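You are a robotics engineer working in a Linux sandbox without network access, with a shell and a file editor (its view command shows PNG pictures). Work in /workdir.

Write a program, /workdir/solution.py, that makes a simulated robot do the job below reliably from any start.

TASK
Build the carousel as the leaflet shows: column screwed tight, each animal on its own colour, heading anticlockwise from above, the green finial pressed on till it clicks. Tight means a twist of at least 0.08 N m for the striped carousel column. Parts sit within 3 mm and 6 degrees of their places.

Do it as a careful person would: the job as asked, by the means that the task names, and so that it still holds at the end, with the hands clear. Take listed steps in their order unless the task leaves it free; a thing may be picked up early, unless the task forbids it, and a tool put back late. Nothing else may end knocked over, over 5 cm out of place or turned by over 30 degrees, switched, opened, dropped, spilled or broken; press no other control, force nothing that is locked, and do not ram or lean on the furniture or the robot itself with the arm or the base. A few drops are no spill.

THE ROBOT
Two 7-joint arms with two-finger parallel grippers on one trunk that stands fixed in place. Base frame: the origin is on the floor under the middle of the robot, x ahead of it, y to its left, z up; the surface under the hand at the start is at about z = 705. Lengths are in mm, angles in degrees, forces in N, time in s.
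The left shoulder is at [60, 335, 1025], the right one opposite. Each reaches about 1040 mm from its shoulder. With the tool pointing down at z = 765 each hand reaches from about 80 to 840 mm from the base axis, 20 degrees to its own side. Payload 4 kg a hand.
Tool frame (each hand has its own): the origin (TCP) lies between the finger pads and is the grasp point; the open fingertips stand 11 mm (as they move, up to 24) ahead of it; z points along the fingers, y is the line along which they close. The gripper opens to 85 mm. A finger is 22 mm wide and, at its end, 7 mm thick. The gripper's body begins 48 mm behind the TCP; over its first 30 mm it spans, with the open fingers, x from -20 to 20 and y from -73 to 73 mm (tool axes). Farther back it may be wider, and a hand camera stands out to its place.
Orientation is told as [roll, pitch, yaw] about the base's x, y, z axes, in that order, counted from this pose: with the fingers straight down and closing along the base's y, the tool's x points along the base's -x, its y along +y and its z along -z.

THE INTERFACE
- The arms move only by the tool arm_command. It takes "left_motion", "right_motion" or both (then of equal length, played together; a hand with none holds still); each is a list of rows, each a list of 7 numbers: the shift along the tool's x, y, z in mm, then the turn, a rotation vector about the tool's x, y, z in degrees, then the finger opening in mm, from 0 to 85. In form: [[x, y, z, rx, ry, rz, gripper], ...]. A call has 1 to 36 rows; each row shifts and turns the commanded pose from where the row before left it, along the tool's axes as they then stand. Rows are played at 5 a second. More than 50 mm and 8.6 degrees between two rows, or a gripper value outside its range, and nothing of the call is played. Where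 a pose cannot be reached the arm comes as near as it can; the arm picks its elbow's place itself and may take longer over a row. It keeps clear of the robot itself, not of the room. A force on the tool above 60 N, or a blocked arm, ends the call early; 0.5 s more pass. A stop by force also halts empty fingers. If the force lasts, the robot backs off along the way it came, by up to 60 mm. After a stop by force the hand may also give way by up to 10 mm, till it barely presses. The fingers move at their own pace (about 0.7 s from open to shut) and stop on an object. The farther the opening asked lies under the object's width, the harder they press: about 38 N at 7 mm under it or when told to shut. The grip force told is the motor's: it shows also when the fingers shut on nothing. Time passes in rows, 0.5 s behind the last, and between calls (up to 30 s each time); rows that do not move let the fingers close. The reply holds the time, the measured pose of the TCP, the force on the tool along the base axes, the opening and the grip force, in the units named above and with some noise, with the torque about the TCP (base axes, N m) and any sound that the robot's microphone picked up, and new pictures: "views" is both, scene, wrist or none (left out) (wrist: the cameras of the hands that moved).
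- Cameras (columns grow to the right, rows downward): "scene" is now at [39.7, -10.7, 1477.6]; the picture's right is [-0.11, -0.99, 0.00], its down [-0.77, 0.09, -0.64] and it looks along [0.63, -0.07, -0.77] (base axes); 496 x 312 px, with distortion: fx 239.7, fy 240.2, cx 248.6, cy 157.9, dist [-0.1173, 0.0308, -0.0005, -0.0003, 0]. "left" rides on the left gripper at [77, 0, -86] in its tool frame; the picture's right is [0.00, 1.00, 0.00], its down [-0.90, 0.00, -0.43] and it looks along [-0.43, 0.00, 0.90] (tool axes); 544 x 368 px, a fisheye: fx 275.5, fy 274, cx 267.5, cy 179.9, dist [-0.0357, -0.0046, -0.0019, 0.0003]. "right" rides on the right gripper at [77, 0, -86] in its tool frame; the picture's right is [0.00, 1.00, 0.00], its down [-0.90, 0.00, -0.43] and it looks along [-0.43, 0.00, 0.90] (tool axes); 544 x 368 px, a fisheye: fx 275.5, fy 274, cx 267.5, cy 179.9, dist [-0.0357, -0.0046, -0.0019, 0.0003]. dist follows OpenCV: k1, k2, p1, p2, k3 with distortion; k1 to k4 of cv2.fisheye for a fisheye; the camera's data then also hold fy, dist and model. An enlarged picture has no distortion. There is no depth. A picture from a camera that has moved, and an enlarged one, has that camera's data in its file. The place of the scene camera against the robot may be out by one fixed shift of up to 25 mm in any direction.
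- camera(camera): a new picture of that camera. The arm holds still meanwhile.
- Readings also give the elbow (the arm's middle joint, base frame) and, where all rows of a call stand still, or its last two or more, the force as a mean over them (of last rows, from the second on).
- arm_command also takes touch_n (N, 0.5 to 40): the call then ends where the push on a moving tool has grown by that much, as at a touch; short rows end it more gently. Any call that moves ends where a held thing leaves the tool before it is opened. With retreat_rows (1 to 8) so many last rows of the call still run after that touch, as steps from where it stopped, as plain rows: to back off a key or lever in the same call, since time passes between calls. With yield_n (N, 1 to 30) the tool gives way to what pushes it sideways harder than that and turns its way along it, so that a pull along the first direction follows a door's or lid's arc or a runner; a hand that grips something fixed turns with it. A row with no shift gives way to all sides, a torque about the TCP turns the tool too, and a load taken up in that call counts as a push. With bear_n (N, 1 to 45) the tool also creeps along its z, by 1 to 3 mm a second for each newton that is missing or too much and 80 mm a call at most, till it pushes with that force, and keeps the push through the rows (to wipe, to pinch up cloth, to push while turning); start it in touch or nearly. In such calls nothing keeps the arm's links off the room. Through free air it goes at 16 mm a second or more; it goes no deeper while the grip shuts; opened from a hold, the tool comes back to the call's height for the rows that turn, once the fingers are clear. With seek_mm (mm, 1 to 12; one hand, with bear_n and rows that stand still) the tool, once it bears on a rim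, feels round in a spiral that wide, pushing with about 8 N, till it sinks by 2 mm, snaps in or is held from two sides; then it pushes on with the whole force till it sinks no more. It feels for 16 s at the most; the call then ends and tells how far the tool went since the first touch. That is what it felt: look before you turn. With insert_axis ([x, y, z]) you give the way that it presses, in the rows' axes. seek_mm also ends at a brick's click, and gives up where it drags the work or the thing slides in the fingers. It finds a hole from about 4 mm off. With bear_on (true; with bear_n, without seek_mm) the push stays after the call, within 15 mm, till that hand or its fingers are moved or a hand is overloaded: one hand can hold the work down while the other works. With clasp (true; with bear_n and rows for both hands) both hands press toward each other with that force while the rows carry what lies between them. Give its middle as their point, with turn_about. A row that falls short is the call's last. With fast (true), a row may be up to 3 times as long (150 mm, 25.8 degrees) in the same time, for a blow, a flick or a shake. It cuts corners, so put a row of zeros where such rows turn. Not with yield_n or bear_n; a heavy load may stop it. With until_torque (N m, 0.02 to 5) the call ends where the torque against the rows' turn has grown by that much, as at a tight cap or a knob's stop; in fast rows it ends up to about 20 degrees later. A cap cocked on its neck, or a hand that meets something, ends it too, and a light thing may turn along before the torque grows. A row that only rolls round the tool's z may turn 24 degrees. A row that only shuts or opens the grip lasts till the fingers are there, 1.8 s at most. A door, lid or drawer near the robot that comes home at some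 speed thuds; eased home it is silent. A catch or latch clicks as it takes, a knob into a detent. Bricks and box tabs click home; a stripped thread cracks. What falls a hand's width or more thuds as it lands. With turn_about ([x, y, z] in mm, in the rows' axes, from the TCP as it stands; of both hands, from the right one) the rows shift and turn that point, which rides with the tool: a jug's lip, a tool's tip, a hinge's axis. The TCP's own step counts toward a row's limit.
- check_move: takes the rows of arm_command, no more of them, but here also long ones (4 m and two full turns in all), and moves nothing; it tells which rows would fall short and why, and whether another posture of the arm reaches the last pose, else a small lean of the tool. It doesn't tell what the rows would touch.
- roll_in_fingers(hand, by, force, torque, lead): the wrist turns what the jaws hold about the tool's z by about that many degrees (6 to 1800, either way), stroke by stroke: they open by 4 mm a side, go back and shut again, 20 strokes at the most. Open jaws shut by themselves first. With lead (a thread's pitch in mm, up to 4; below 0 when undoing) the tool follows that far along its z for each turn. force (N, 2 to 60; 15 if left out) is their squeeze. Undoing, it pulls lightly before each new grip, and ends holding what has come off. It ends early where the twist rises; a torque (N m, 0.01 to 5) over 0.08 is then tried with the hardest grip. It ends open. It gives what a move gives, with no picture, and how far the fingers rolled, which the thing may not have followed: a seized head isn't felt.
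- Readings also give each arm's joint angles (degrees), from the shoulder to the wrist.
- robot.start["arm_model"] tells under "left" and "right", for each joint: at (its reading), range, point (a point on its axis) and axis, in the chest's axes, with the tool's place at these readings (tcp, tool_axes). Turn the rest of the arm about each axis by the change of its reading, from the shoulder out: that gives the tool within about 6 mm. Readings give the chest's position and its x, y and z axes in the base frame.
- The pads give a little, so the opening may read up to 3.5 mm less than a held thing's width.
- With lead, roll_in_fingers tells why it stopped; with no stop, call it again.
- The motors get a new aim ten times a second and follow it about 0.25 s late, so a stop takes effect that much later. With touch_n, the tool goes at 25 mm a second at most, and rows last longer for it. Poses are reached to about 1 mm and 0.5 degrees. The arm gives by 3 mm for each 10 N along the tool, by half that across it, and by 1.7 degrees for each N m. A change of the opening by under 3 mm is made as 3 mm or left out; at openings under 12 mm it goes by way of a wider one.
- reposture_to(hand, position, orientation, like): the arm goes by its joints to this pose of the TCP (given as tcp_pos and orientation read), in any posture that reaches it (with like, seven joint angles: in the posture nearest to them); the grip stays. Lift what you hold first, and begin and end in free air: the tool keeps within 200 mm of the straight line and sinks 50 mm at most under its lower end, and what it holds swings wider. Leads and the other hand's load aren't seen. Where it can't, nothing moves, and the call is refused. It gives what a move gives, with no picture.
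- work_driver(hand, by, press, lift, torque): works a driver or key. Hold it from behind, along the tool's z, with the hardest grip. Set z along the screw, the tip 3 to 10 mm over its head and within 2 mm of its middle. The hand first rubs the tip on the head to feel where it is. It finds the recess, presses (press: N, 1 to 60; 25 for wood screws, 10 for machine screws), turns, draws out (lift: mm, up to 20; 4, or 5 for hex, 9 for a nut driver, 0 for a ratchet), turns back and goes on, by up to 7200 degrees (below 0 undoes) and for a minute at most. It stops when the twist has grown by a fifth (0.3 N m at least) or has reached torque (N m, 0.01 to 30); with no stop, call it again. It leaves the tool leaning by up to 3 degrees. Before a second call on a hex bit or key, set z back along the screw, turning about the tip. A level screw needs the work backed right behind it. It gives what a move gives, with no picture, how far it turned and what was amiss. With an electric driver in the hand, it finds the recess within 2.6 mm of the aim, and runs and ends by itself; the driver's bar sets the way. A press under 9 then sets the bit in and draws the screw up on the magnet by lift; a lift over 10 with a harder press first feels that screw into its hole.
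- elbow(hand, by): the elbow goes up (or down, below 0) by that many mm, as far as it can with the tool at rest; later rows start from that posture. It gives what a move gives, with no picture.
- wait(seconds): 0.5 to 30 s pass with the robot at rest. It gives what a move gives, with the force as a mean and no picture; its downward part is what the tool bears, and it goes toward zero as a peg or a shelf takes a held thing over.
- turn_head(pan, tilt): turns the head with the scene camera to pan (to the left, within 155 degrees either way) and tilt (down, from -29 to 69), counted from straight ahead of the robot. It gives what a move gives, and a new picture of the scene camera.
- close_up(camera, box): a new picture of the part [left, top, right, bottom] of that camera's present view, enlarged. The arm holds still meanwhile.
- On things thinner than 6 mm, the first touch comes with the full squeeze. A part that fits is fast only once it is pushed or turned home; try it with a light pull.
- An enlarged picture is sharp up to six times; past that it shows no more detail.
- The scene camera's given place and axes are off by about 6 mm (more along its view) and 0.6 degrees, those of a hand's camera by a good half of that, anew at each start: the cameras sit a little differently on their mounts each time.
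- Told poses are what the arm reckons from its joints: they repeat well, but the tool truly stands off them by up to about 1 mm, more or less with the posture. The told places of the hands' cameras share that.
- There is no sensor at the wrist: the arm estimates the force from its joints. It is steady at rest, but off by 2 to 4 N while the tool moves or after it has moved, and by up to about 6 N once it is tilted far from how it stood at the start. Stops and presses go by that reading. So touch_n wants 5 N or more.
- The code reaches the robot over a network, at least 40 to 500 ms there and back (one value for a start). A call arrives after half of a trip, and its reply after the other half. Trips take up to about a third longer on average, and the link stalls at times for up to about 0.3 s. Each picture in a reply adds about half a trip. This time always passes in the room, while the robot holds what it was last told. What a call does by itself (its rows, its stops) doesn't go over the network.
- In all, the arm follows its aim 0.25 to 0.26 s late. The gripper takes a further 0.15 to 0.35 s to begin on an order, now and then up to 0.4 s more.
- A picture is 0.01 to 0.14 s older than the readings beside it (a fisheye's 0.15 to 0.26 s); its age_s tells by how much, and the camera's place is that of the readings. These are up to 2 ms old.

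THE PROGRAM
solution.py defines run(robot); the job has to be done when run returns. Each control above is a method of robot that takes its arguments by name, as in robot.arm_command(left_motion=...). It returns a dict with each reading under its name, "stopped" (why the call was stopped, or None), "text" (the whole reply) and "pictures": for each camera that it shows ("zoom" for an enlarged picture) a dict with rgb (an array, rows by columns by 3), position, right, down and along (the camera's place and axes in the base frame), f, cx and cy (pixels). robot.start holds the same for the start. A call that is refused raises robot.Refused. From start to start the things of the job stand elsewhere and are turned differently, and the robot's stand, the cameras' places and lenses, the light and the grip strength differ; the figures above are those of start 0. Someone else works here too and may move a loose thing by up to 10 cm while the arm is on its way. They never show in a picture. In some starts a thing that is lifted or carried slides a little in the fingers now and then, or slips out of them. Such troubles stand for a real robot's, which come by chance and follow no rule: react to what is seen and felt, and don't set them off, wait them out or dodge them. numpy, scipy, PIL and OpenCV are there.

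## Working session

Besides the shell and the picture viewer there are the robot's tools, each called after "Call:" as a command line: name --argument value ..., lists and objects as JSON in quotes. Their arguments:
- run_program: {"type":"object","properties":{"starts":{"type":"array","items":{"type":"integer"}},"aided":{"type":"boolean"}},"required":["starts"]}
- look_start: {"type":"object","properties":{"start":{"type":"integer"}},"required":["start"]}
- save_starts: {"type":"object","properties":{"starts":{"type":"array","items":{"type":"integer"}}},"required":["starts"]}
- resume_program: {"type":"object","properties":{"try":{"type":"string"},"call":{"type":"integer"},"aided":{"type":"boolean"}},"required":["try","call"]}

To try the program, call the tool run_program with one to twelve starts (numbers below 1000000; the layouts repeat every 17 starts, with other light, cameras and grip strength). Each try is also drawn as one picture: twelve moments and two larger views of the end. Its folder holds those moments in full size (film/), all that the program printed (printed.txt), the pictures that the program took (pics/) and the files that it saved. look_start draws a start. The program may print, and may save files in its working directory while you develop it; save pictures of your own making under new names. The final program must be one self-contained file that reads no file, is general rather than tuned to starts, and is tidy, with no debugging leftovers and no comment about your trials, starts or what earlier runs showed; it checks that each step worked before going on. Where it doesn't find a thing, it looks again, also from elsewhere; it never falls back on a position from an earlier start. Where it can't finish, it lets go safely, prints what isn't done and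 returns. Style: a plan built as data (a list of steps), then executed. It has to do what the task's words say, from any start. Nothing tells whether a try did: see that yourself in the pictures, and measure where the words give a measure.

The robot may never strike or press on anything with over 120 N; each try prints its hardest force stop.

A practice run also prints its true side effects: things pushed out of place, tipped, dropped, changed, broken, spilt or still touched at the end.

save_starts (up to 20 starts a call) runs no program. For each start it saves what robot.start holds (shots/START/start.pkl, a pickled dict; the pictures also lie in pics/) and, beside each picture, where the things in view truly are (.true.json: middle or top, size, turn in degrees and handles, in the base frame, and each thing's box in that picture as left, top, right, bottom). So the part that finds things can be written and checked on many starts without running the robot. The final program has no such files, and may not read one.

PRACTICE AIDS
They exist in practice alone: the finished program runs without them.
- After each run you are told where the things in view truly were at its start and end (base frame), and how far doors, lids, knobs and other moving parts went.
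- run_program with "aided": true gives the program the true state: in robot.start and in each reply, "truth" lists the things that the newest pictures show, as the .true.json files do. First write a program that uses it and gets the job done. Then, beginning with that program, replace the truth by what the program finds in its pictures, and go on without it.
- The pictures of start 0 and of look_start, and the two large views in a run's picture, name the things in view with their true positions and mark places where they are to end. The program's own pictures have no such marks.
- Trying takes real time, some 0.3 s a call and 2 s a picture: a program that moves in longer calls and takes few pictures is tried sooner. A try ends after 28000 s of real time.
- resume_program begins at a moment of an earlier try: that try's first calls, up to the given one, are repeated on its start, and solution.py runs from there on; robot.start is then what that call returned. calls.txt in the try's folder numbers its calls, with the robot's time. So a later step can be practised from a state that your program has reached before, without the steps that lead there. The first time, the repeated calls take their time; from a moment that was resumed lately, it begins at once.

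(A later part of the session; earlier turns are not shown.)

```bash
cd /workdir/dev; cat d_hand.py; cat g_job.py
```

```text
# ---------------------------------------------------------------------------------------------- hand

def fingertip(opening):
    """How far the fingertips stand ahead of the TCP: they swing forward as they close."""
    return 11 + 0.95 * (np.sqrt(57.1 ** 2 - (opening / 2 - 4.9) ** 2) - 43)


def bar(start, end, *half):
    """A box from one point to another: its pose and its half sizes."""
    start, end = np.array(start, float), np.array(end, float)
    along = unit(end - start)
    across = X if along[0] == 0 else np.cross(Y, along)
    axes = np.stack([across, np.cross(along, across), along], 1)
    return frame((start + end) / 2, axes), [*half, norm(end - start) / 2]


@lru_cache(None)
class Hand:
    """The gripper with its camera and wrist at one opening, as boxes in the tool's frame."""

    def __init__(self, opening):
        half, tip = opening / 2, fingertip(opening)
        links = [((half + 3.5, tip), (half + 3.5, tip - 38), 11, 3.5),
                 ((half + 10.5, tip - 6), (half + 10.5, tip - 42), 7.5, 4),
                 ((half + 1, tip - 47), (half + 29, tip - 48), 14, 7),
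                 ((half + 23, tip - 47), (59 + opening / 9, -74 - opening / 6), 14, 7),
                 ((half + 7.7, tip - 47), (12.7, -80), 19, 6.5)]
        boxes = [bar((0, side * a[0], a[1]), (0, side * b[0], b[1]), *size)
                 for a, b, *size in links for side in (1, -1)]
        boxes += [bar((0, 0, -49), (0, 0, -70), 14, 30), bar((0, 0, -70), (0, 0, -100), 14, 46),
                  bar((0, 0, -98), (0, 0, -350), 40, 40), bar((-43, 0, -82), (-43, 0, -122), 13, 15),
                  bar((75, 0, -82), (86, 0, -107), 14, 14), bar((36, 0, -118), (70, 0, -102), 7, 7),
                  bar((60, 0, -130), (60, 0, -172), 22, 52)]
        self.frames = np.array([inv(pose) for pose, _ in boxes])
        self.sizes = np.array([size for _, size in boxes])[:, None]
        cube = np.array(list(product((-1, 1), repeat=3)))
        self.corners = np.vstack([apply(pose, cube * size) for pose, size in boxes])

    def local(self, points):
        return points @ self.frames[:, :3, :3].transpose(0, 2, 1) + self.frames[:, None, :3, 3]

    def distance(self, points):
        over = abs(self.local(points)) - self.sizes
        return (norm(np.maximum(over, 0), axis=2) + np.minimum(over.max(2), 0)).min(0)

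    def hides(self, points, eye, margin=1.2):
        """Which points the fingers and the palm hide from an eye."""
        start = self.local(eye[None])[:12]
        way = self.local(points)[:12] - start + 1e-9
        ends = np.stack([(side * (self.sizes[:12] + margin) - start) / way for side in (1, -1)])
        return (np.maximum(ends.min(0).max(2), 0) < np.minimum(ends.max(0).min(2), 1)).any(0)


# -------------------------------------------------------------------------------------------- looking

def good(found):
    return found.share > 0.55 and found.count >= 35


def best_of(fits):
    return max(fits, key=lambda found: found.share * found.count, default=Fit(None, 0, 0))


def best_way_round(part, refine, poses):
    """The best of the fits from some poses, and from the twin of the best one."""
    found = best_of(map(refine, poses))
    return best_of([found, refine(found.pose @ upright(0 * Z, part.twin))]) if part.twin and found.count else found


def fit_held(shape, shot, pose, tool):
    """Fits a part in the fingers; it counts as slid down, or as swung, only if that suits much better."""
    closing, up, pivot = tool[:3, 1], clear_way(tool), apply(tool, 15 * Z)
    pads = frame(pivot, np.stack([np.cross(closing, up), closing, up], 1))
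    found = fit(shape, [shot], pose, [0.3, 0.6, 1, 0.7, 0.2, 1], about=pads)
    for turns, spread, margin in (([0], [0.3, 0.6, 2, 0.7, 0.2, 1], 1), (range(-42, 43, 3), [3, 0.6, 3, 2, 3, 4], 1.3)):
        poses = [turned(pose, by * closing, pivot) for by in turns]
        guesses = search(shape, shot, poses, np.outer(np.arange(-20, 8, 1.5), up), blur=2)[:3]
        slid = best_of(fit(shape, [shot], guess, spread, about=pads) for _, guess in guesses)
        found = slid if slid.count > 1.12 * found.count and slid.share > margin * found.share else found
    return found


class Surveyor:
    """Moves the hands about, and keeps the world up to date from their cameras."""

    STATIONS = [(580, 290, 180), (620, 420, 150), (620, 150, 210), (680, 290, 240), (560, 290, 110)]  # x, |y|, yaw

    def __init__(self, robot):
        self.arms = [Arm(robot, side) for side in ('left', 'right')]
        self.world = World(self.arms)

    def nearest(self, pose):
        return min(self.arms, key=lambda arm: norm(pose[:3, 3] - arm.shoulder))

    def travel(self, arm, goal):
        for attempt in range(3):
            if max(apart(arm.pose, goal)) < 1.5 and abs(arm.opening - arm.gap) < 3:
                return
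            if attempt == 2 or arm.overturned():
                arm.unwind()
            route = self.world.route(arm, goal)
            if not arm.follow(route + route[-1:] * 2):
                raise Trouble(f'the {arm.side} hand was stopped on its way')
            if max(apart(arm.pose, goal)) < 4:
                return
        raise Trouble(f'the {arm.side} hand did not get there')

    def park(self, arm):
        if apart(arm.pose, arm.rest)[0] > 30:
            self.travel(arm, arm.rest)

    def go(self, arm, goal):
        """Brings a hand to a pose, with the other one out of its way."""
        for other in self.arms:
            if other is not arm:
                self.park(other)
        self.travel(arm, goal)

    def overlook(self, arm, station):
        x, y, yaw = station
        arm.gap = 85
        self.go(arm, arm.drawn_in(arm.aimed([x, arm.sign * y, TABLE_Z], attitude(arm.sign * yaw, 22), 430)))

    def picture(self, arm, name, pose, margin=10):
        """A picture enlarged on a part, which knows what may hide the part."""
        shape = PARTS[name].shape
        shot = arm.shot(apply(pose, shape.centre), shape.radius + margin)
        shot.blockers += self.world.blockers(name)
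        if arm.holds not in (None, name):
            shot.blockers.append((PARTS[arm.holds].shape, arm.pose @ arm.held))
        return shot

    def refine(self, name, shots, guess):
        """Fits a loose part; it is taken to rest flat unless a tilt suits the pictures much better."""
        shape = PARTS[name].shape
        flat = fit(shape, shots, self.world.rested(name, guess), [4, 4, 0.4, 0.3, 0.3, 6], 4)
        free = fit(shape, shots, guess, [4, 4, 4, 8, 8, 8], 4 * PARTS[name].coarse)
        return max(flat, free._replace(count=free.count / 1.3), key=lambda found: found.count)

    def guesses(self, name, shot, point, reach, step):
        """The ways in which a part may rest near a point, with their scores; the best come first."""
        part, base = PARTS[name], [*point[:2], self.world.ground(point, name)]
        poses = [shifted(rest, base) for rest in part.rests]
        return search(part.shape, shot, poses, grid(reach, step), blur=max(step - 1, 2.5))

    def recognise(self, name, shots, pose, reach):
        """The best fit near a pose, which may have the part the wrong way round, or too far from the first camera."""
        part, centre = PARTS[name], apply(pose, PARTS[name].shape.centre)
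        guesses = self.guesses(name, shots[-1], centre, reach, 2.5)[:3]
        if len(shots) > 1:
            depths = np.outer(np.arange(-46, 24, 2), unit(centre - shots[0].camera[:3, 3]))
            guesses += search(part.shape, shots[-1], [pose], depths)
        return best_way_round(part, lambda guess: self.refine(name, shots, guess), [pose] + [g for _, g in guesses])

    def spot(self, arm, name, shot):
        """Looks for a part in a picture of the table, and makes sure of it in one enlarged on it."""
        world, shape, y = self.world, PARTS[name].shape, shot.camera[1, 3]
        shot.blockers = shot.blockers[:1] + world.blockers(name)
        (front, back), ranked = world.depth(), []
        for paint, height, size in PARTS[name].blotches:
            points = shot.spots(paint, (front, y - 400, TABLE_Z + 6 + height), (back, y + 400), size, 20)
            for point in [place for point in points for place in world.landing(name, shot, point, height)][:10]:
                for score, pose in self.guesses(name, shot, point, 0.4 * shape.radius + 6, 3 * PARTS[name].coarse)[:1]:
                    ranked.append((score * (0.6 if point[2] > TABLE_Z + 12 else 1), pose))  # seldom on another part
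        DEBUG.spots(name, shot, ranked)
        ranked = [guess for guess in ranked if guess[0] > 0.07 and not world.taken(name, guess[1])]
        for _, pose in sorted(ranked, key=lambda guess: -guess[0])[:2]:
            found = self.recognise(name, [self.picture(arm, name, pose, 15)], pose, 8)
            DEBUG.fit(name, [DEBUG.last], found, 'spotted')
            if good(found) and found.count > 70 and found.pose[0, 3] < back + 10 and not world.taken(name, found.pose):
                world.loose[name] = found.pose
                return True
        return False

    def scan(self, arm, names, near=None, thorough=False):
        """Looks for parts from here: near a point or in the hand's tray, then all over; returns those not found."""
        areas = [(self.world.trays[arm.side][:3, 3] if near is None else near, 160), (None, None)]
        if thorough:
            xs = np.array(self.world.depth()) + [100, -120]
            areas = [(np.array([x, arm.pose[1, 3] + y, TABLE_Z]), 150) for y in (0, -250, 250) for x in xs]
        for area in areas:
            if names:
                shot = arm.shot(*area)
                names = [name for name in names if not self.spot(arm, name, shot)]
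        return names

    def find(self, names, arms):
        """Looks over the table, from one station after another, till all the parts are found."""
        for station, arm in product(self.STATIONS, arms):
            self.overlook(arm, station)
            names = self.scan(arm, names, thorough=station not in self.STATIONS[:2])
            if not names:
                return
        raise Trouble('not found: ' + ', '.join(names))

    def find_again(self):
        """Looks for what has gone astray: first under the hand that was last at work."""
        arms = sorted(self.arms, key=lambda arm: -apart(arm.pose, arm.rest)[0])
        near = arms[0].pose[:3, 3] * [1, 1, 0] + TABLE_Z * Z
        self.world.strayed.update(self.world.missing())
        self.overlook(arms[0], (near[0], arms[0].sign * near[1], 180))
        if self.scan(arms[0], self.world.missing(), near):
            self.find(self.world.missing(), arms)

    def find_tray(self, arm):
        poses = [upright([640, arm.sign * 290, TABLE_Z], yaw) for yaw in range(-24, 25, 4)]
        for station in self.STATIONS:
            self.overlook(arm, station)
            shot = arm.shot()
            guesses = search(RIM, shot, poses, grid(170, 5), blur=5)[:3]
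            found = best_of(fit(RIM, [shot], pose, [9, 9, 0.3, 0.1, 0.1, 4], 9) for _, pose in guesses)
            DEBUG.fit('tray', [shot], found)
            if found.share > 0.38:
                self.world.trays[arm.side] = upright([*found.pose[:2, 3], TABLE_Z], heading(found.pose))
                return
        raise Trouble(f'the {arm.side} tray is not found')

    def calibrate(self, arm, name):
        """Finds how the camera sits on the hand, from views of one part from all round."""
        shape, pose = PARTS[name].shape, self.world.rested(name, self.world.loose[name])
        centre, shots = apply(pose, shape.centre), []
        for yaw, *view in ((250, 280), (180, 300, 10, 28), (180, 300, 10, -28), (100, 280), (25, 280), (25, 420)):
            tools = [arm.aimed(centre, attitude(arm.sign * yaw, pitch), *view) for pitch in (10, 0, 25, -10, -25, 35)]
            tools = [tool for tool in tools if arm.strain(tool) < np.inf and self.world.gaps(tool, 85, []).min() > 10]
            if tools:
                self.go(arm, tools[0])
                shots.append(self.picture(arm, name, pose, 22))
        correction = arm.correction.copy()
        for _ in range(2):
            pose = fit(shape, shots, pose, [10, 10, 0.3, 0.2, 0.2, 5], 10, mount=correction).pose
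        fits = [fit(shape, [shot], pose, [0.1] * 6, 1) for shot in shots]
        DEBUG.calibrated(arm, name, shots, pose, correction, fits)
        if len(fits) < 4 or not all(map(good, fits)):
            raise Trouble(f'the views of the {name} do not agree')
        arm.correction, self.world.loose[name] = correction, pose

    def measure(self, arm, name, near):
        """Takes a close look at a loose part, and a second one from elsewhere if it may not rest flat."""
        world, shots = self.world, []
        for _ in range(2):
            pose = world.loose[name]
            self.go(arm, world.viewpoint(arm, name, pose, near, shots))
            shots.append(self.picture(arm, name, pose, 25))
            found = self.recognise(name, shots, pose, 20)
            DEBUG.fit(name, shots, found, 'measured')
            if not good(found) or world.taken(name, found.pose):
                del world.loose[name]
                raise Trouble(f'the {name} is not where it was')
            world.loose[name] = found.pose
            if name not in world.strayed and max(apart(found.pose, world.rested(name, found.pose))) < 1.5:
                return

    def seated(self, arm, name, reach=3, rise=0.2):
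        """Fits a part near its seat on the carousel; a pole may lean in its hole."""
        part, seat = PARTS[name], self.world.seat(name)
        shot = self.picture(arm, name, seat, reach + 8)
        if name in POLES:
            turns, shifts, spread = [0 * Z, *3 * radial(np.arange(0, 360, 45))], grid(0, 1), [0.5, 0.5, 0.3, 2, 2, 1]
        else:
            turns, shifts, spread = np.outer(part.yaws, Z), grid(reach, 3), [3, 3, rise, rise / 3, rise / 3, 6]
        guesses = search(part.shape, shot, [seat @ frame(axes=rot(turn)) for turn in turns], shifts, blur=2)[:2]
        found = best_way_round(part, lambda pose: fit(part.shape, [shot], pose, spread, about=pose),
                               [guess for _, guess in guesses])
        DEBUG.fit(name, [shot], found, 'seated')
        return found

    def sight(self, arm, near=None, name=None, spoilt=()):
        """Measures where the carousel stands and how it is turned: from here, or with a good view of a part."""
        world = self.world
        mark = next(mark for mark in ('canopy', 'platform', 'foot') if mark in world.built)
        for _ in range(4):
            if near is not None:
                self.go(arm, world.viewpoint(arm, name or mark, world.seat(name or mark), near, spoilt))
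            found = self.seated(arm, mark, 9)
            if good(found):
                return world.set_hub(mark, found.pose)
            found, near = self.seated(arm, mark, 120), arm.pose
            if found.share > 0.4:
                world.set_hub(mark, found.pose)
< truncated lines 280-353 >
...l, rise), 10) + [tool], touch_n=9):
            raise Trouble(f'the fingers met something beside the {name}')
        if lying_pole(name, pose):  # it stays on the pads only if they reach down to the ground
            arm.shift(-3 * Z)
        arm.grip(0)
        if not -5 < arm.opening - move.width < 3:
            arm.grip(move.gap)
            raise Trouble(f'the fingers did not shut on the {name} as they should')
        world.failed.pop()
        for each in self.arms:
            each.heard = ''
        arm.source = world.loose.pop(name)
        arm.holds, arm.held, arm.width = name, inv(arm.pose) @ arm.source, move.width
        arm.held[1, 3] = inv(move.grasp)[1, 3]  # the pads centre what they shut on
        arm.taken = arm.held
        arm.shift(35 * Z, step=12)

    def lower(self, arm, place, way, force=7):
        """Takes the held part through offsets from a place till it touches; how high it then is."""
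        poses = [arm.pose]
        for offset in way:
            poses += arm.path(shifted(place @ inv(arm.held), offset), poses[-1], 10)
        arm.follow(poses[1:], touch_n=force)
        return (arm.pose @ arm.held - place)[2, 3]

    def release(self, arm):
        name, shape = arm.holds, PARTS[arm.holds].shape
        if arm.force[2] > 3:
            arm.shift(0.3 * (arm.force[2] - 2) * Z)
        pose, arm.holds = arm.pose @ arm.held, None
        arm.grip(arm.width + 10)
        arm.shift(self.world.headroom(arm.pose, arm.gap, apply(pose, shape.skin)) * clear_way(arm.pose))
        return name, pose

    def set_down(self, arm, place):
        """Puts the held part down at a place off the carousel."""
        self.go(arm, shifted(place, 30 * Z) @ inv(arm.held))
        self.gauge(arm)
        for dither in DITHERS[:5]:
            if self.lower(arm, place, [dither + 25 * Z, dither - 40 * Z]) < 8:
                break
        name, pose = self.release(arm)
        self.world.loose[name] = pose

    def insert(self, arm):
        """Puts the held part on its seat and lets go of it."""
        world, name, part = self.world, arm.holds, PARTS[arm.holds]

        def delivery():
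            target = world.delivery(arm, world.seats(name), 0.85 * part.home)
            if target is None:
                raise Trouble(f'the {name} can not be brought to its place in this grip')
            return shifted(target.pose, part.proud * Z)
        free = part.entry - part.proud
        for dither in DITHERS:
            near, lean = shifted(delivery() @ inv(arm.held), (free + HOVER) * Z), 0 * Z
            if name in ANIMALS:
                lean = self.lean(arm, POLES[list(ANIMALS).index(name)], near)
            else:
                self.sight(arm, near)
            for _ in range(3):
                self.gauge(arm)
                place = shifted(delivery(), dither)
                hover = shifted(place @ inv(arm.held), lean + (free + HOVER) * Z)
                if max(apart(arm.pose, hover)) < 5:
                    break
                self.go(arm, hover)
            way = [lean + (free + 4) * Z, lean + (free - 6) * Z, np.clip(free - 14, 0.5, 40) * Z, -part.overrun * Z]
            try:
                height = self.lower(arm, place, way)
                if 2.5 < height < max(free - 8, min(free, 6.2)):  # it has begun to go on, and is wriggled down
                    DEBUG.lowered(arm, place, height)
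                    way = 1.3 * radial(np.arange(0, 450, 60)) + np.outer(np.linspace(height, max(height - 3, 1), 8), Z)
                    height = self.lower(arm, place, [*way, -part.overrun / 2 * Z], 14)
                DEBUG.lowered(arm, place, height)
                if -6 < height < part.home:
                    return self.release(arm)
            finally:
                if not arm.holds:  # even one that slipped may have landed in its place
                    world.built.append(name)
                    if name == 'platform':
                        world.set_hub(name, place)
            arm.shift((free + HOVER - height) * Z)
            if height <= -6:
                raise Trouble(f'the {name} met nothing where its seat should be')
        raise Trouble(f'the {name} does not go on')

    def check(self, arm, name):
        """Makes sure by a picture that a part sits in its place; if it does not, it counts as loose again."""
        world, part, spoilt = self.world, PARTS[name], []
        for attempt in range(4):
            self.sight(arm, arm.pose if attempt else None, name, spoilt[1:])
            found = self.seated(arm, name, rise=3)
            spoilt.append(arm.view())
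            if good(found):
                miss = inv(world.seat(name)) @ found.pose
                turn = abs(wrap(heading(miss), part.period)) if part.period else 0
                if norm(miss[:2, 3]) < 2.5 and -2.5 < miss[2, 3] < part.proud + 3 and max(turn, tilt(miss)) < 4.5:
                    return
        world.built.remove(name)
        if good(found):
            world.loose[name] = found.pose
        raise Trouble(f'the {name} does not sit right')

    def choose(self, name):
        """The move that takes a part to its seat, or else to a place from which the way on is easier, or None."""
        world, now = self.world, self.world.loose[name]

        def onward(pose):
            return world.transfer(name, pose, world.seats(name, turning=name in ANIMALS))

        def righted(pose, then=None):
            return world.transfer(name, pose, world.clearings(name), then)

        def moved(pose):
            return world.transfer(name, pose, world.clearings(name, pose), righted)
        poses = [now]
        if lying_pole(name, now):  # either end may become its top
            poses.append(now @ frame(100 * Z, rot(180 * X)))
        for way in (onward, lambda pose: righted(pose, onward), moved):
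            moves = [(move, pose) for move, pose in zip(map(way, poses), poses) if move]
            if moves:
                move, world.loose[name] = min(moves, key=lambda option: option[0].cost)
                DEBUG.chose(name, move)
                return move

    def put(self, name):
        world, measured_by = self.world, None
        for _ in range(12):
            arm = min(self.arms, key=lambda arm: (arm.holds != name, arm.pose[2, 3]))
            if arm.holds == name:
                self.insert(arm)
            if name in world.built:
                return self.check(arm, name)
            if world.missing():
                self.find_again()
            move = self.choose(name)
            if move is None:
                if measured_by:
                    del world.loose[name]
                    raise Trouble(f'no grasp takes the {name} to its place')
                measured_by = self.nearest(world.loose[name])
                self.measure(measured_by, name, measured_by.pose)
                continue
            turn = 0 if move.target.hub is None else wrap(heading(move.target.hub) - heading(world.hub))
            if turn:
                self.steer(POLES, turn)
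            elif move.arm is not measured_by:
                self.measure(move.arm, name, world.loose[name] @ move.grasp)
                measured_by = move.arm
            else:
                self.take(name, move)
                if move.target.hub is None:
                    self.set_down(move.arm, move.target.pose)
                    measured_by = None
        raise Trouble(f'no way is found to fetch the {name}')

    def steer(self, poles, turn):
        """Pinches the top of one of the poles, sets it upright and leads it round, which turns the platform."""
        world = self.world

        def plan(name, closing=None):
            hubs = [world.hub @ upright(0 * Z, by) for by in np.linspace(0, turn, 1 + int(np.ceil(abs(turn) / 6)))]
            return world.touch_plan([apply(world.seat(name, hub), 90 * Z) for hub in hubs], hubs, 8, name, closing)
        name = min(poles, key=lambda pole: plan(pole).cost + 30 * (list(ANIMALS)[POLES.index(pole)] in world.built))
        touch = plan(name)
        if touch.arm is None:
            raise Trouble('no hand can lead a pole')
        lean = self.lean(touch.arm, name, shifted(touch.tools[0], 30 * Z))
        _, arm, tools = plan(name, unit(lean) if norm(lean) > 2 else None)
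        arm.gap = 20
        self.go(arm, shifted(tools[0], lean + 25 * Z))
        if not arm.move(shifted(tools[0], lean), 10, touch_n=7):
            raise Trouble(f'the fingers met the top of the {name}')
        arm.grip(0)
        hub = world.hub
        for first in range(0, len(tools), 3):
            piece = tools[first:first + 3]
            arm.follow(piece + piece[-1:])
            world.hub = hub @ upright(0 * Z, turn * (first + len(piece) - 1) / max(len(tools) - 1, 1))
            found = self.seated(arm, 'platform', 12)
            if good(found) and max(apart(found.pose, world.seat('platform'))) > 5:  # the foot is being dragged
                world.set_hub('platform', found.pose)
                break
        arm.grip(20)
        arm.shift(30 * Z)
        self.sight(arm, arm.pose)

    def straighten(self, name):
        """Sets a pole upright, so that it meets its hole in the canopy."""
        for _ in range(3):
            arm = self.nearest(self.world.hub)
            if norm(self.lean(arm, name, arm.pose)) < 1.8:
                return
            self.steer([name], 0)

    def screw(self, name):
        """Turns the column down till the twist rises, bearing on it so that the foot stays."""
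        world, twists = self.world, []

        def tool(arm, height):
            point = apply(world.seat(name), height * Z)
            return frame(point, attitude(bearing(point - arm.shoulder) + 330))

        def stroke():
            self.sight(arm)
            twists.append(arm.torque[2])
            arm.move(tool(arm, 70), 10, touch_n=9)
            twists.append(arm.torque[2])
            arm.grip(0)
            arm.play(np.zeros((4, 6)), bear_n=18)
            twists.append(arm.torque[2])
            for _ in range(21):
                ease = 0.07 * arm.force[:2] @ arm.pose[:2, :2]  # a sideways push would shove the foot along
                arm.play([[*ease, 0, 0, 0, 7], [0, 0, 0, 0, 0, 7]], bear_n=18)
                twists.append(arm.torque[2])
                rise = np.array(twists[-2:]) - np.median(twists[:-2])
                if rise.min() > 0.25 or rise[-1] > 0.45:
                    return True
            return False
        arm = min(self.arms, key=lambda arm: arm.strain(turned(tool(arm, 77), -150 * Z, world.hub[:3, 3])))
        self.sight(arm, tool(arm, 140))
        arm.gap = 40
        self.go(arm, tool(arm, 79))
        for _ in range(7):
            tight = stroke()
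            DEBUG.say(' twists', *np.round(twists[-24:], 2))
            arm.shift(0.25 * max(arm.force[2], 0) * Z)
            arm.grip(40)
            arm.shift((tool(arm, 79) - arm.pose)[2, 3] * Z)
            if tight:
                break
            arm.play([[0, 0, 0, 0, 0, -21]] * 14)
        else:
            raise Trouble('the column does not get tight')
        self.sight(arm, arm.pose, name)
        found = self.seated(arm, name, rise=3)
        if good(found) and (found.pose - world.seat(name))[2, 3] > 2.5:
            raise Trouble('the column is not down yet')

    def press(self, name):
        """Pushes the finial down with the shut fingertips till it clicks."""
        world, height = self.world, PARTS[name].shape.section[:, 1].max()

        def plan():
            touch = world.touch_plan([apply(world.seat(name), height * Z)], [world.hub], 0, name)
            if touch.arm is None:
                raise Trouble(f'no hand can press the {name}')
            return touch.arm, touch.tools[0]
        arm, tool = plan()
        self.sight(arm, shifted(tool, 30 * Z))
        arm, tool = plan()
        arm.gap = 0
        self.go(arm, shifted(tool, 25 * Z))
        for force in (24, 36, 48):
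            arm.move(shifted(tool, -3 * Z), 5, touch_n=6)
            while not self.clicked() and arm.force[2] < force and arm.pose[2, 3] > tool[2, 3] - 4:
                arm.shift(-2 * Z)
            arm.shift((10 + max(arm.force[2], 0)) * Z)
            self.travel(arm, shifted(tool, 25 * Z))
            if self.clicked():
                return self.check(arm, name)
        raise Trouble(f'the {name} did not click')

    def clicked(self):
        return any('snap' in arm.heard for arm in self.arms)

    def clear(self, _=None):
        self.recover()
        for arm in sorted(self.arms, key=lambda arm: arm.pose[2, 3]):
            self.park(arm)

    def recover(self):
        """Frees the hands: a held part goes to a clear place in a tray, or back to where it came from."""
        world = self.world
        for arm in self.arms:
            if arm.holds:
                back = Target(arm.source, 0, None)
                places = world.clearings(arm.holds) + ([back] if arm.source[2, 3] < TABLE_Z + 20 else [])
                self.set_down(arm, (world.delivery(arm, places or [back], 20) or back).pose)


# ----------------------------------------------------------------------------------------------- plan

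PLAN = [
    (Builder.set_up, 'left', 'the left tray surveyed'),
    (Builder.set_up, 'right', 'the right tray surveyed'),
    (Builder.begin, 'foot', 'all parts found'),
    (Builder.put, 'ring', 'the ring on the axle'),
    (Builder.put, 'platform', 'the platform on the ring'),
    (Builder.put, 'column', 'the column on the stud'),
    (Builder.screw, 'column', 'the column screwed tight'),
    *[(Builder.put, pole, f'the {pole} in its hole') for pole in POLES],
    *[(Builder.put, name, f'the {name} on its colour') for name in ANIMALS],
    *[(Builder.put, name, f'the {name} still heading right') for name in ANIMALS],
    *[(Builder.straighten, pole, f'the {pole} set upright') for pole in POLES],
    (Builder.put, 'canopy', 'the canopy on the poles'),
    (Builder.put, 'finial', 'the finial on the spindle'),
    (Builder.press, 'finial', 'the finial pressed home'),
    (Builder.clear, None, 'the hands clear'),
]
ATTEMPTS = 8


def attempt(builder, skill, subject, title):
    """Carries out one step, starting over after trouble; false if it can not be done."""
    for count in range(ATTEMPTS):
        try:
            if count % 2 == 0:
                builder.recover()
            skill(builder, subject)
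            return True
        except Exception as trouble:  # Trouble, or a call that the robot refused
            DEBUG.trace(trouble)
            print(f'Trouble with {title}: {trouble}')
    return False


def run(robot):
    builder = Builder(robot)
    DEBUG.begin(builder, robot)
    for index, step in enumerate(PLAN):
        if DEBUG.step(index, step[2]): return
        if not attempt(builder, *step):
            print('Not done: ' + '; '.join(title for _, _, title in PLAN[index:-1]))
            attempt(builder, *PLAN[-1])
            return
    print('The carousel is built.')
```

```bash
cd /workdir/dev; sed -n 226,316p g_job.py
```

```text
                world.set_hub(mark, found.pose)
            spoilt = [arm.view()]
        raise Trouble(f'the {mark} is not where it was')

    def lean(self, arm, name, near):
        """How far the top of a pole stands off its place."""
        self.sight(arm, near, name)
        for _ in range(3):
            found = self.seated(arm, name)
            if good(found):
                return (apply(found.pose, 100 * Z) - apply(self.world.seat(name), 100 * Z)) * [1, 1, 0]
            self.go(arm, self.world.viewpoint(arm, name, self.world.seat(name), arm.pose, [arm.view()]))
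        raise Trouble(f'the {name} does not show')

    def gauge(self, arm):
        """Measures how the held part sits in the fingers."""
        name, pose = arm.holds, arm.pose @ arm.taken
        shot = self.picture(arm, name, arm.pose @ arm.held, 20)
        if name in POLES:  # too dark between the pads to be trusted
            shot.blockers.append((Hand(0), arm.pose))
        found = fit_held(PARTS[name].shape, shot, pose, arm.pose)
        DEBUG.held(arm, shot, found)
        if good(found):
            arm.held = inv(arm.pose) @ found.pose


# -------------------------------------------------------------------------------------------- building

DITHERS = [0 * Z, *1.2 * radial(np.array([0, 180, 90, 270])), 0 * Z, *2.3 * radial(np.arange(30, 360, 60))]


def lying_pole(name, pose):
    return name in POLES and tilt(pose) > 45


class Builder(Surveyor):
    """The steps of the job."""

    def set_up(self, side):
        """Finds the tray on one side, and calibrates that hand's camera on the big part in it."""
        world, arm = self.world, self.arms[side == 'right']
        name = {'left': 'platform', 'right': 'canopy'}[side]
        world.loose.pop(name, None)
        self.find_tray(arm)
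        self.find([name], [arm])
        self.calibrate(arm, name)
        self.find_tray(arm)
        if side == 'right':
            world.loose.update(zip(POLES, world.holes()))
        self.scan(arm, [name for name in world.missing() if name not in POLES])

    def begin(self, name):
        """Finds what is still missing; the part named is the carousel's first."""
        world = self.world
        if world.missing():
            self.find(world.missing(), self.arms[::-1])
        world.set_hub(name, world.loose.pop(name))
        world.built.append(name)

    def take(self, name, move):
        """Lifts a part that has just been measured."""
        world, arm, shape = self.world, move.arm, PARTS[name].shape
        pose = world.loose[name]
        tool = pose @ move.grasp
        rise = world.headroom(tool, move.gap, apply(pose, shape.skin)) * clear_way(tool)
        arm.gap = move.gap
        self.go(arm, shifted(tool, rise))
        shot = self.picture(arm, name, pose)
        found = fit(shape, [shot], pose, [1, 1, 0.2, 0.05, 0.05, 2])
        DEBUG.fit(name, [shot], found, 'hover')
        if not good(found):
            raise Trouble(f'the {name} is not as it was')
        world.loose[name], tool = found.pose, found.pose @ move.grasp
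        world.failed.append((name, pose @ move.grasp))
        if not arm.follow(arm.path(shifted(tool, rise)) + arm.path(tool, shifted(tool, rise), 10) + [tool], touch_n=9):
            raise Trouble(f'the fingers met something beside the {name}')
        if lying_pole(name, pose):  # it stays on the pads only if they reach down to the ground
            arm.shift(-3 * Z)
        arm.grip(0)
        if not -5 < arm.opening - move.width < 3:
            arm.grip(move.gap)
            raise Trouble(f'the fingers did not shut on the {name} as they should')
        world.failed.pop()
        for each in self.arms:
            each.heard = ''
        arm.source = world.loose.pop(name)
        arm.holds, arm.held, arm.width = name, inv(arm.pose) @ arm.source, move.width
        arm.held[1, 3] = inv(move.grasp)[1, 3]  # the pads centre what they shut on
        arm.taken = arm.held
        arm.shift(35 * Z, step=12)
```

```bash
cd /workdir/dev; cat f_world.py
```

```text
# --------------------------------------------------------------------------------- world and planning

HOVER = 22  # how far above the way into its seat a part is held to be measured

Target = namedtuple('Target', 'pose cost hub')  # where a part may go, and how the carousel has to stand for it
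Move = namedtuple('Move', 'cost arm grasp width gap target')  # gap: the opening with which the hand comes down
Touch = namedtuple('Touch', 'cost arm tools')


class World:
    """What is known of the things on the table, and the choice of moves among them."""

    def __init__(self, arms):
        self.arms = arms
        self.loose, self.built, self.hub = {}, [], np.eye(4)  # poses of loose parts; the carousel's parts and frame
        self.trays = {}
        self.strayed = set()  # parts that were lost for a time, and so may lie anyhow
        self.failed = []  # (part, tool pose) of grasps that did not work

    def missing(self):
        return [name for name in PARTS if name not in [*self.loose, *self.built, *(arm.holds for arm in self.arms)]]

    def set_hub(self, name, pose):
        """Takes the carousel's frame from the pose of one of its parts."""
        turn = wrap(heading(pose) - heading(self.hub), PARTS[name].period) if PARTS[name].period else 0
        self.hub = upright([*pose[:2, 3], TABLE_Z], heading(self.hub) + turn)

    def pose(self, name, hub=None):
        return self.seat(name, hub) if name in self.built else self.loose[name]

    def seat(self, name, hub=None):
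        return (self.hub if hub is None else hub) @ PARTS[name].seat

    def depth(self):
        """From where to where ahead the parts lie; farther back stand the leaflet and the other toys."""
        middles = [pose[0, 3] for pose in self.trays.values()]
        return min(middles, default=0) - 190, max(middles, default=1000) + 170

    def rack(self):
        return self.trays['right'] @ upright([0, 105, 6])

    def bodies(self, skip=None, hub=None):
        """Shapes and poses of all that stands on the table."""
        names = [name for name in [*self.loose, *self.built] if name != skip]
        trays = [(shape, pose) for pose in self.trays.values() for shape in (RIM, TRAY_FLOOR)]
        return ([(PARTS[name].shape, self.pose(name, hub)) for name in names] + trays
                + ([(RACK, self.rack())] if 'right' in self.trays else []))

    def holes(self):
        return [self.rack() @ upright(x * X) for x in (-75, -25, 25, 75)]

    def ground(self, point, name):
        """The height of what a part would rest on there; the poles reach through the rack."""
        line = point * [1, 1, 0] + np.outer(np.arange(TABLE_Z, TABLE_Z + 140, 0.5), Z)
        return max([TABLE_Z] + [line[shape.distance(apply(inv(pose), line)) < 0.2, 2].max(initial=0)
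                                for shape, pose in self.bodies(name)
                                if shape in SUPPORTS and not (shape is RACK and name in POLES)])

    def landing(self, name, shot, point, height):
        """Where on the ground a thing stands that shows at a point, if that place is in view."""
        sight = point - shot.camera[:3, 3]
        for level in range(TABLE_Z + 48, TABLE_Z - 1, -3):
            place = point + sight * (level + height - point[2]) / sight[2] - height * Z
            if self.ground(place, name) > level - 3:
                return [place] * int(shot.sees(place[None] + 8 * Z)[0])

    def rested(self, name, pose):
        """The pose laid flat on the ground, in the nearest way that the part can rest."""
        part, up = PARTS[name], pose[2, :3]
        ups = [rest[2, :3] for rest in part.rests]
        if not part.period:
            ups = [norm(other[:2]) * radial(bearing(up)) + other[2] * Z for other in ups]
        centre = apply(pose, part.shape.centre)
        pose = turned(pose, swing(pose[:3, :3] @ max(ups, key=up.dot), Z), centre)
        return shifted(pose, (self.ground(centre, name) - apply(pose, part.shape.skin)[:, 2].min()) * Z)

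    def taken(self, name, pose):
        """Whether a part at this pose would lie deep in another one."""
        skin = apply(pose, PARTS[name].shape.skin)
        depths = [(shape, shape.distance(apply(inv(other), skin))) for shape, other in self.blockers(name)]
        return any((depth < -4).mean() > 0.03 or shape not in SUPPORTS and (depth < 3).mean() > 0.4
                   for shape, depth in depths if shape is not RACK)

    @staticmethod
    def headroom(tool, opening, points):
        """How far a hand has to rise for its fingertips to be clear above some points."""
        return max(points[:, 2].max() + 8 - apply(tool, Hand(round(opening)).corners)[:, 2].min(), 25)

    def gaps(self, tool, opening, bodies, load=np.zeros((0, 3))):
        """The room between a hand (with the points of its load) and the table, the back and each body near it."""
        hand = Hand(round(opening))
        points = apply(tool, np.vstack([hand.corners, load]))
        low, high = points.min(0), points.max(0)
        floor = TABLE_Z + 120 * bool(self.missing())  # a part that is not found yet may stand anywhere
        gaps = [low[2] - floor, self.depth()[1] - (points[:, 0] - 0.45 * (points[:, 2] - TABLE_Z)).max()]
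        for shape, pose in bodies:
            centre = apply(pose, shape.centre)
            if norm(centre - np.clip(centre, low, high)) < shape.radius + 30:
                skin = apply(pose, shape.skin)
                skin = skin[((skin > low - 30) & (skin < high + 30)).all(1)]
                gaps.append(min(shape.distance(apply(inv(pose), points)).min(),
                                hand.distance(apply(inv(tool), skin)).min(initial=30)))
        return np.array(gaps)

    def crowding(self, tool, width, gap, name, pose, hub=None):
        """A cost for how little room the hand has at a part, open and shut; infinite if too little."""
        shut = tool @ frame((fingertip(width) - fingertip(width + 6)) * Z)
        cost = 0
        for hand in ((shut, width + 6), (tool, gap)):
            gaps = self.gaps(*hand, self.bodies(name, hub))
            if gaps.min() < 2.2 or self.gaps(*hand, [(PARTS[name].shape, pose)]).min() < 1.8:
                return np.inf
            cost += np.maximum(10 - gaps, 0).sum()
        return cost

    def deepest(self, name, pose, grasp):
        """A grasp with the widest opening and the deepest bite that there is room for: its cost, pose and opening."""
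        def crowding(bite, gap):
            return self.crowding(pose @ grasp.pose @ frame(bite * Z), grasp.width, gap, name, pose)
        failures = sum(part == name and apart(tool, pose @ grasp.pose)[1] < 25 for part, tool in self.failed)
        for gap, cramped in ((grasp.width + 13, 0), (grasp.width + 7, 25)):
            if grasp.bites and crowding(grasp.bites[-1][0], gap) < np.inf:
                for bite, length in grasp.bites:
                    cost = crowding(bite, gap) + 2 * max(12 - length, 0) + 40 * failures + cramped
                    if cost < np.inf:
                        return cost, grasp.pose @ frame(bite * Z), gap
        return np.inf, None, None

    @staticmethod
    def strain(arm, tools, rise):
        """The strain of reaching tools from above."""
        return np.maximum(arm.strain(tools), arm.strain(shifted(tools, rise * Z)))

    def transfer(self, name, pose, targets, accept=None):
        """The cheapest move that takes a part from a pose to one of the targets in one grasp, or None."""
        part = PARTS[name]
        grasps = np.array([grasp.pose for grasp in part.grasps])
        goals = np.array([target.pose for target in targets])[None] @ grasps[:, None]
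        costs = np.array([self.strain(arm, pose @ grasps, 35)[:, None] + self.strain(arm, goals, part.entry + HOVER)
                          for arm in self.arms]) + [target.cost for target in targets]
        costs += [[grasp.cost] for grasp in part.grasps]
        deepest = lru_cache(None)(lambda g: self.deepest(name, pose, part.grasps[g]))
        accepted = lru_cache(None)(lambda t: accept is None or accept(targets[t].pose))
        best, checks = Move(np.inf, *[None] * 5), 0
        for a, g, t in zip(*np.unravel_index(np.argsort(costs, axis=None), costs.shape)):
            if costs[a, g, t] >= best.cost or checks > (60 if best.arm else 1500):
                break
            cost, grasp, gap = deepest(g)
            if cost + costs[a, g, t] < best.cost:
                target, width, checks = targets[t], part.grasps[g].width, checks + 1
                cost += costs[a, g, t]
                cost += self.crowding(target.pose @ grasp, width, width + 10, name, target.pose, target.hub)
                if cost < best.cost and accepted(t):
                    best = Move(cost, self.arms[a], grasp, width, gap, target)
        return best if best.arm else None

    def delivery(self, arm, targets, drop):
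        """The cheapest target for the part that an arm holds, or None; if need be it is let go by drop too high."""
        tools = np.array([target.pose for target in targets]) @ inv(arm.held)
        costs = self.strain(arm, tools, PARTS[arm.holds].entry + HOVER) + [target.cost for target in targets]
        costs += [0.03 * abs(arm.roll(tool) - arm.roll(arm.pose)) for tool in tools]
        for t in np.argsort(costs)[:40]:
            if costs[t] < np.inf:
                gaps, above = (self.gaps(shifted(tools[t], z * Z), arm.width + 10, self.bodies()) for z in (0, drop))
                costs[t] += 2 * np.maximum(10 - gaps, 0).sum() if above.min() > 1 else np.inf
        t = min(np.argsort(costs)[:40], key=lambda t: costs[t])
        return targets[t] if costs[t] < np.inf else None

    def seats(self, name, turning=False):
        """The part's places on the carousel; with turning, also those that a turn of the platform gives."""
        hubs = [(self.hub @ upright(0 * Z, by), 30 + abs(by) / 10) for by in range(-150, 181, 30) if by and turning]
        return [Target(self.seat(name, hub) @ upright(0 * Z, turn), cost, hub)
                for hub, cost in [(self.hub, 0)] + hubs for turn in PARTS[name].turns]

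    def clearings(self, name, like=np.eye(4)):
        """Places for a part on free, flat ground in the trays: upright, or resting as it does in the pose like."""
        if name in POLES and tilt(like) < 45:
            return [Target(hole @ upright(0 * Z, yaw), 0, None) for hole in self.holes() for yaw in range(0, 360, 30)
                    if all(apart(hole, pose)[0] > 10 for pose in self.loose.values())]
        rest = PARTS[name].rest(0 * Z, rotvec(self.rested(name, like)[:3, :3]))
        reach = norm(apply(rest, PARTS[name].shape.skin)[:, :2], axis=1).max()
        others = np.vstack([apply(pose, body.skin) for body, pose in self.bodies(name) if body is not TRAY_FLOOR])
        spots = np.vstack([apply(pose, grid(90, 30) + 6 * Z) for pose in self.trays.values()])
        room = np.array([norm(others[:, :2] - spot[:2], axis=1).min() for spot in spots]) - reach
        costs = np.maximum(45 - room, 0) + norm(spots - self.hub[:3, 3], axis=1) / 15 + np.where(room > 8, 0, np.inf)
        chosen = []
        for k in np.argsort(costs):
            if costs[k] < np.inf and all(norm(spots[k] - spots[j]) > 80 for j in chosen):
                chosen.append(k)
        return [Target(upright(spots[k], yaw) @ rest, costs[k], None) for k in chosen[:6] for yaw in range(0, 360, 30)]

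    def load(self, arm):
        return apply(arm.held, PARTS[arm.holds].shape.skin[::3]) if arm.holds else np.zeros((0, 3))

    def route(self, arm, goal):
        """Poses that lead to a goal: straight if there is room, else up, across and down."""
        bodies, load, opening = self.bodies(), self.load(arm), max(arm.opening, arm.gap)

        def room(pose):
            return self.gaps(pose, opening, bodies, load).min()
        for rise in range(-30, 300, 30):
            level = max(arm.pose[2, 3], goal[2, 3]) + rise
            start, end = (pose if rise < 0 else arm.drawn_in(shifted(pose, (level - pose[2, 3]) * Z))
                          for pose in (arm.pose, goal))
            if all(room(pose) > 18 for pose in [start] + arm.path(end, start, step=20)):
                break
        legs = [arm.path(start), arm.path(end, start), arm.path(goal, end)]
        return [arm.drawn_in(pose) for leg in legs[:2] for pose in leg + leg[-1:]] + legs[2]

    def viewpoint(self, arm, name, pose, near, unlike=()):
        """A pose of the tool, close to the pose near, from which a part shows well, and not as in the views unlike."""
        part, mount = PARTS[name], arm.mount
        centre, distance = apply(pose, part.shape.centre), 175 + 1.2 * part.shape.radius
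        attitudes = [near[:3, :3]] + [attitude(*angles) for angles in product(range(0, 360, 30), (-15, 0, 15, 30, 45))]
        aims = product(attitudes, (1, 1.2, 1.5), (0, 12, 24), (0, 25, -25) if arm.holds else [0])
        options = []
        for tool in [near] + [arm.aimed(centre, axes, far * distance, *gaze) for axes, far, *gaze in aims]:
            sight = centre - apply(tool, mount[:3, 3])
            slant, (shift, turn) = angle_between(sight, -Z), apart(tool, near)
            edgewise = part.shape.width and abs(unit(sight) @ pose[:3, 1]) < 0.28  # head and tail then look alike
            if part.aslant <= slant < 50 and not edgewise:
                cost = shift / 45 + turn / 8 + 8 * max(norm(sight) / distance - 1, 0) + max(slant - 32, 0) / 4
                cost += 100 * any(angle_between(sight, centre - view.camera[:3, 3]) < 28 for view in unlike)
                if arm.holds:  # what it holds is to stay well over the table
                    cost += max(self.depth()[0] + 110 - (tool @ arm.held)[0, 3], 0) / 6
                options.append((cost + arm.strain(tool) / 15, tool))
        bodies, load, best = self.bodies(), self.load(arm), (np.inf, None)
        for cost, tool in sorted(options, key=lambda option: option[0]):
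            if cost >= best[0]:
                break
            if self.gaps(tool, max(arm.opening, arm.gap), bodies, load).min() > 22:
                view = View(arm.lens, tool @ mount)
                view.blockers = [(Hand(round(max(arm.gap, arm.opening * bool(arm.holds)))), tool)] + self.blockers(name)
                view.blockers += [(PARTS[arm.holds].shape, tool @ arm.held)] if arm.holds else []
                seen = view.sees(apply(pose, part.shape.edges[view.facing(part.shape, pose, 70), 0]))
                best = min(best, (cost + 80 * (1 - seen.mean()) ** 2 / part.coarse, tool), key=lambda option: option[0])
        if best[1] is None:
            raise Trouble(f'the {arm.side} hand finds no view of the {name}')
        return best[1]

    def blockers(self, name):
        return [(shape, pose) for shape, pose in self.bodies(name) if shape not in (RIM, TRAY_FLOOR)]

    def touch_plan(self, tips, hubs, width, skip, closing=None):
        """The arm and its poses, all turned alike, that bring the fingertips to each of tips in turn."""
        options = []
        for arm, yaw, pitch in product(self.arms, range(0, 360, 15), (0, 6, -6, 12, -12, 18, -18, 25, -25)):
            axes = attitude(yaw, pitch)
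            tools = np.array([frame(tip - fingertip(width) * axes[:, 2], axes) for tip in tips])
            across = 0 if closing is None else 8 * abs(closing @ np.cross(axes[:, 1], Z))
            options.append((self.strain(arm, tools, 20).max() + across, arm, tools))
        for cost, arm, tools in sorted(options, key=lambda option: option[0]):
            if cost < np.inf and all(self.gaps(tool, width + 12, self.bodies(skip, hub)).min() > 5
                                     for tool, hub in list(zip(tools, hubs))[::2]):
                return Touch(cost, arm, list(tools))
        return Touch(np.inf, None, None)
```

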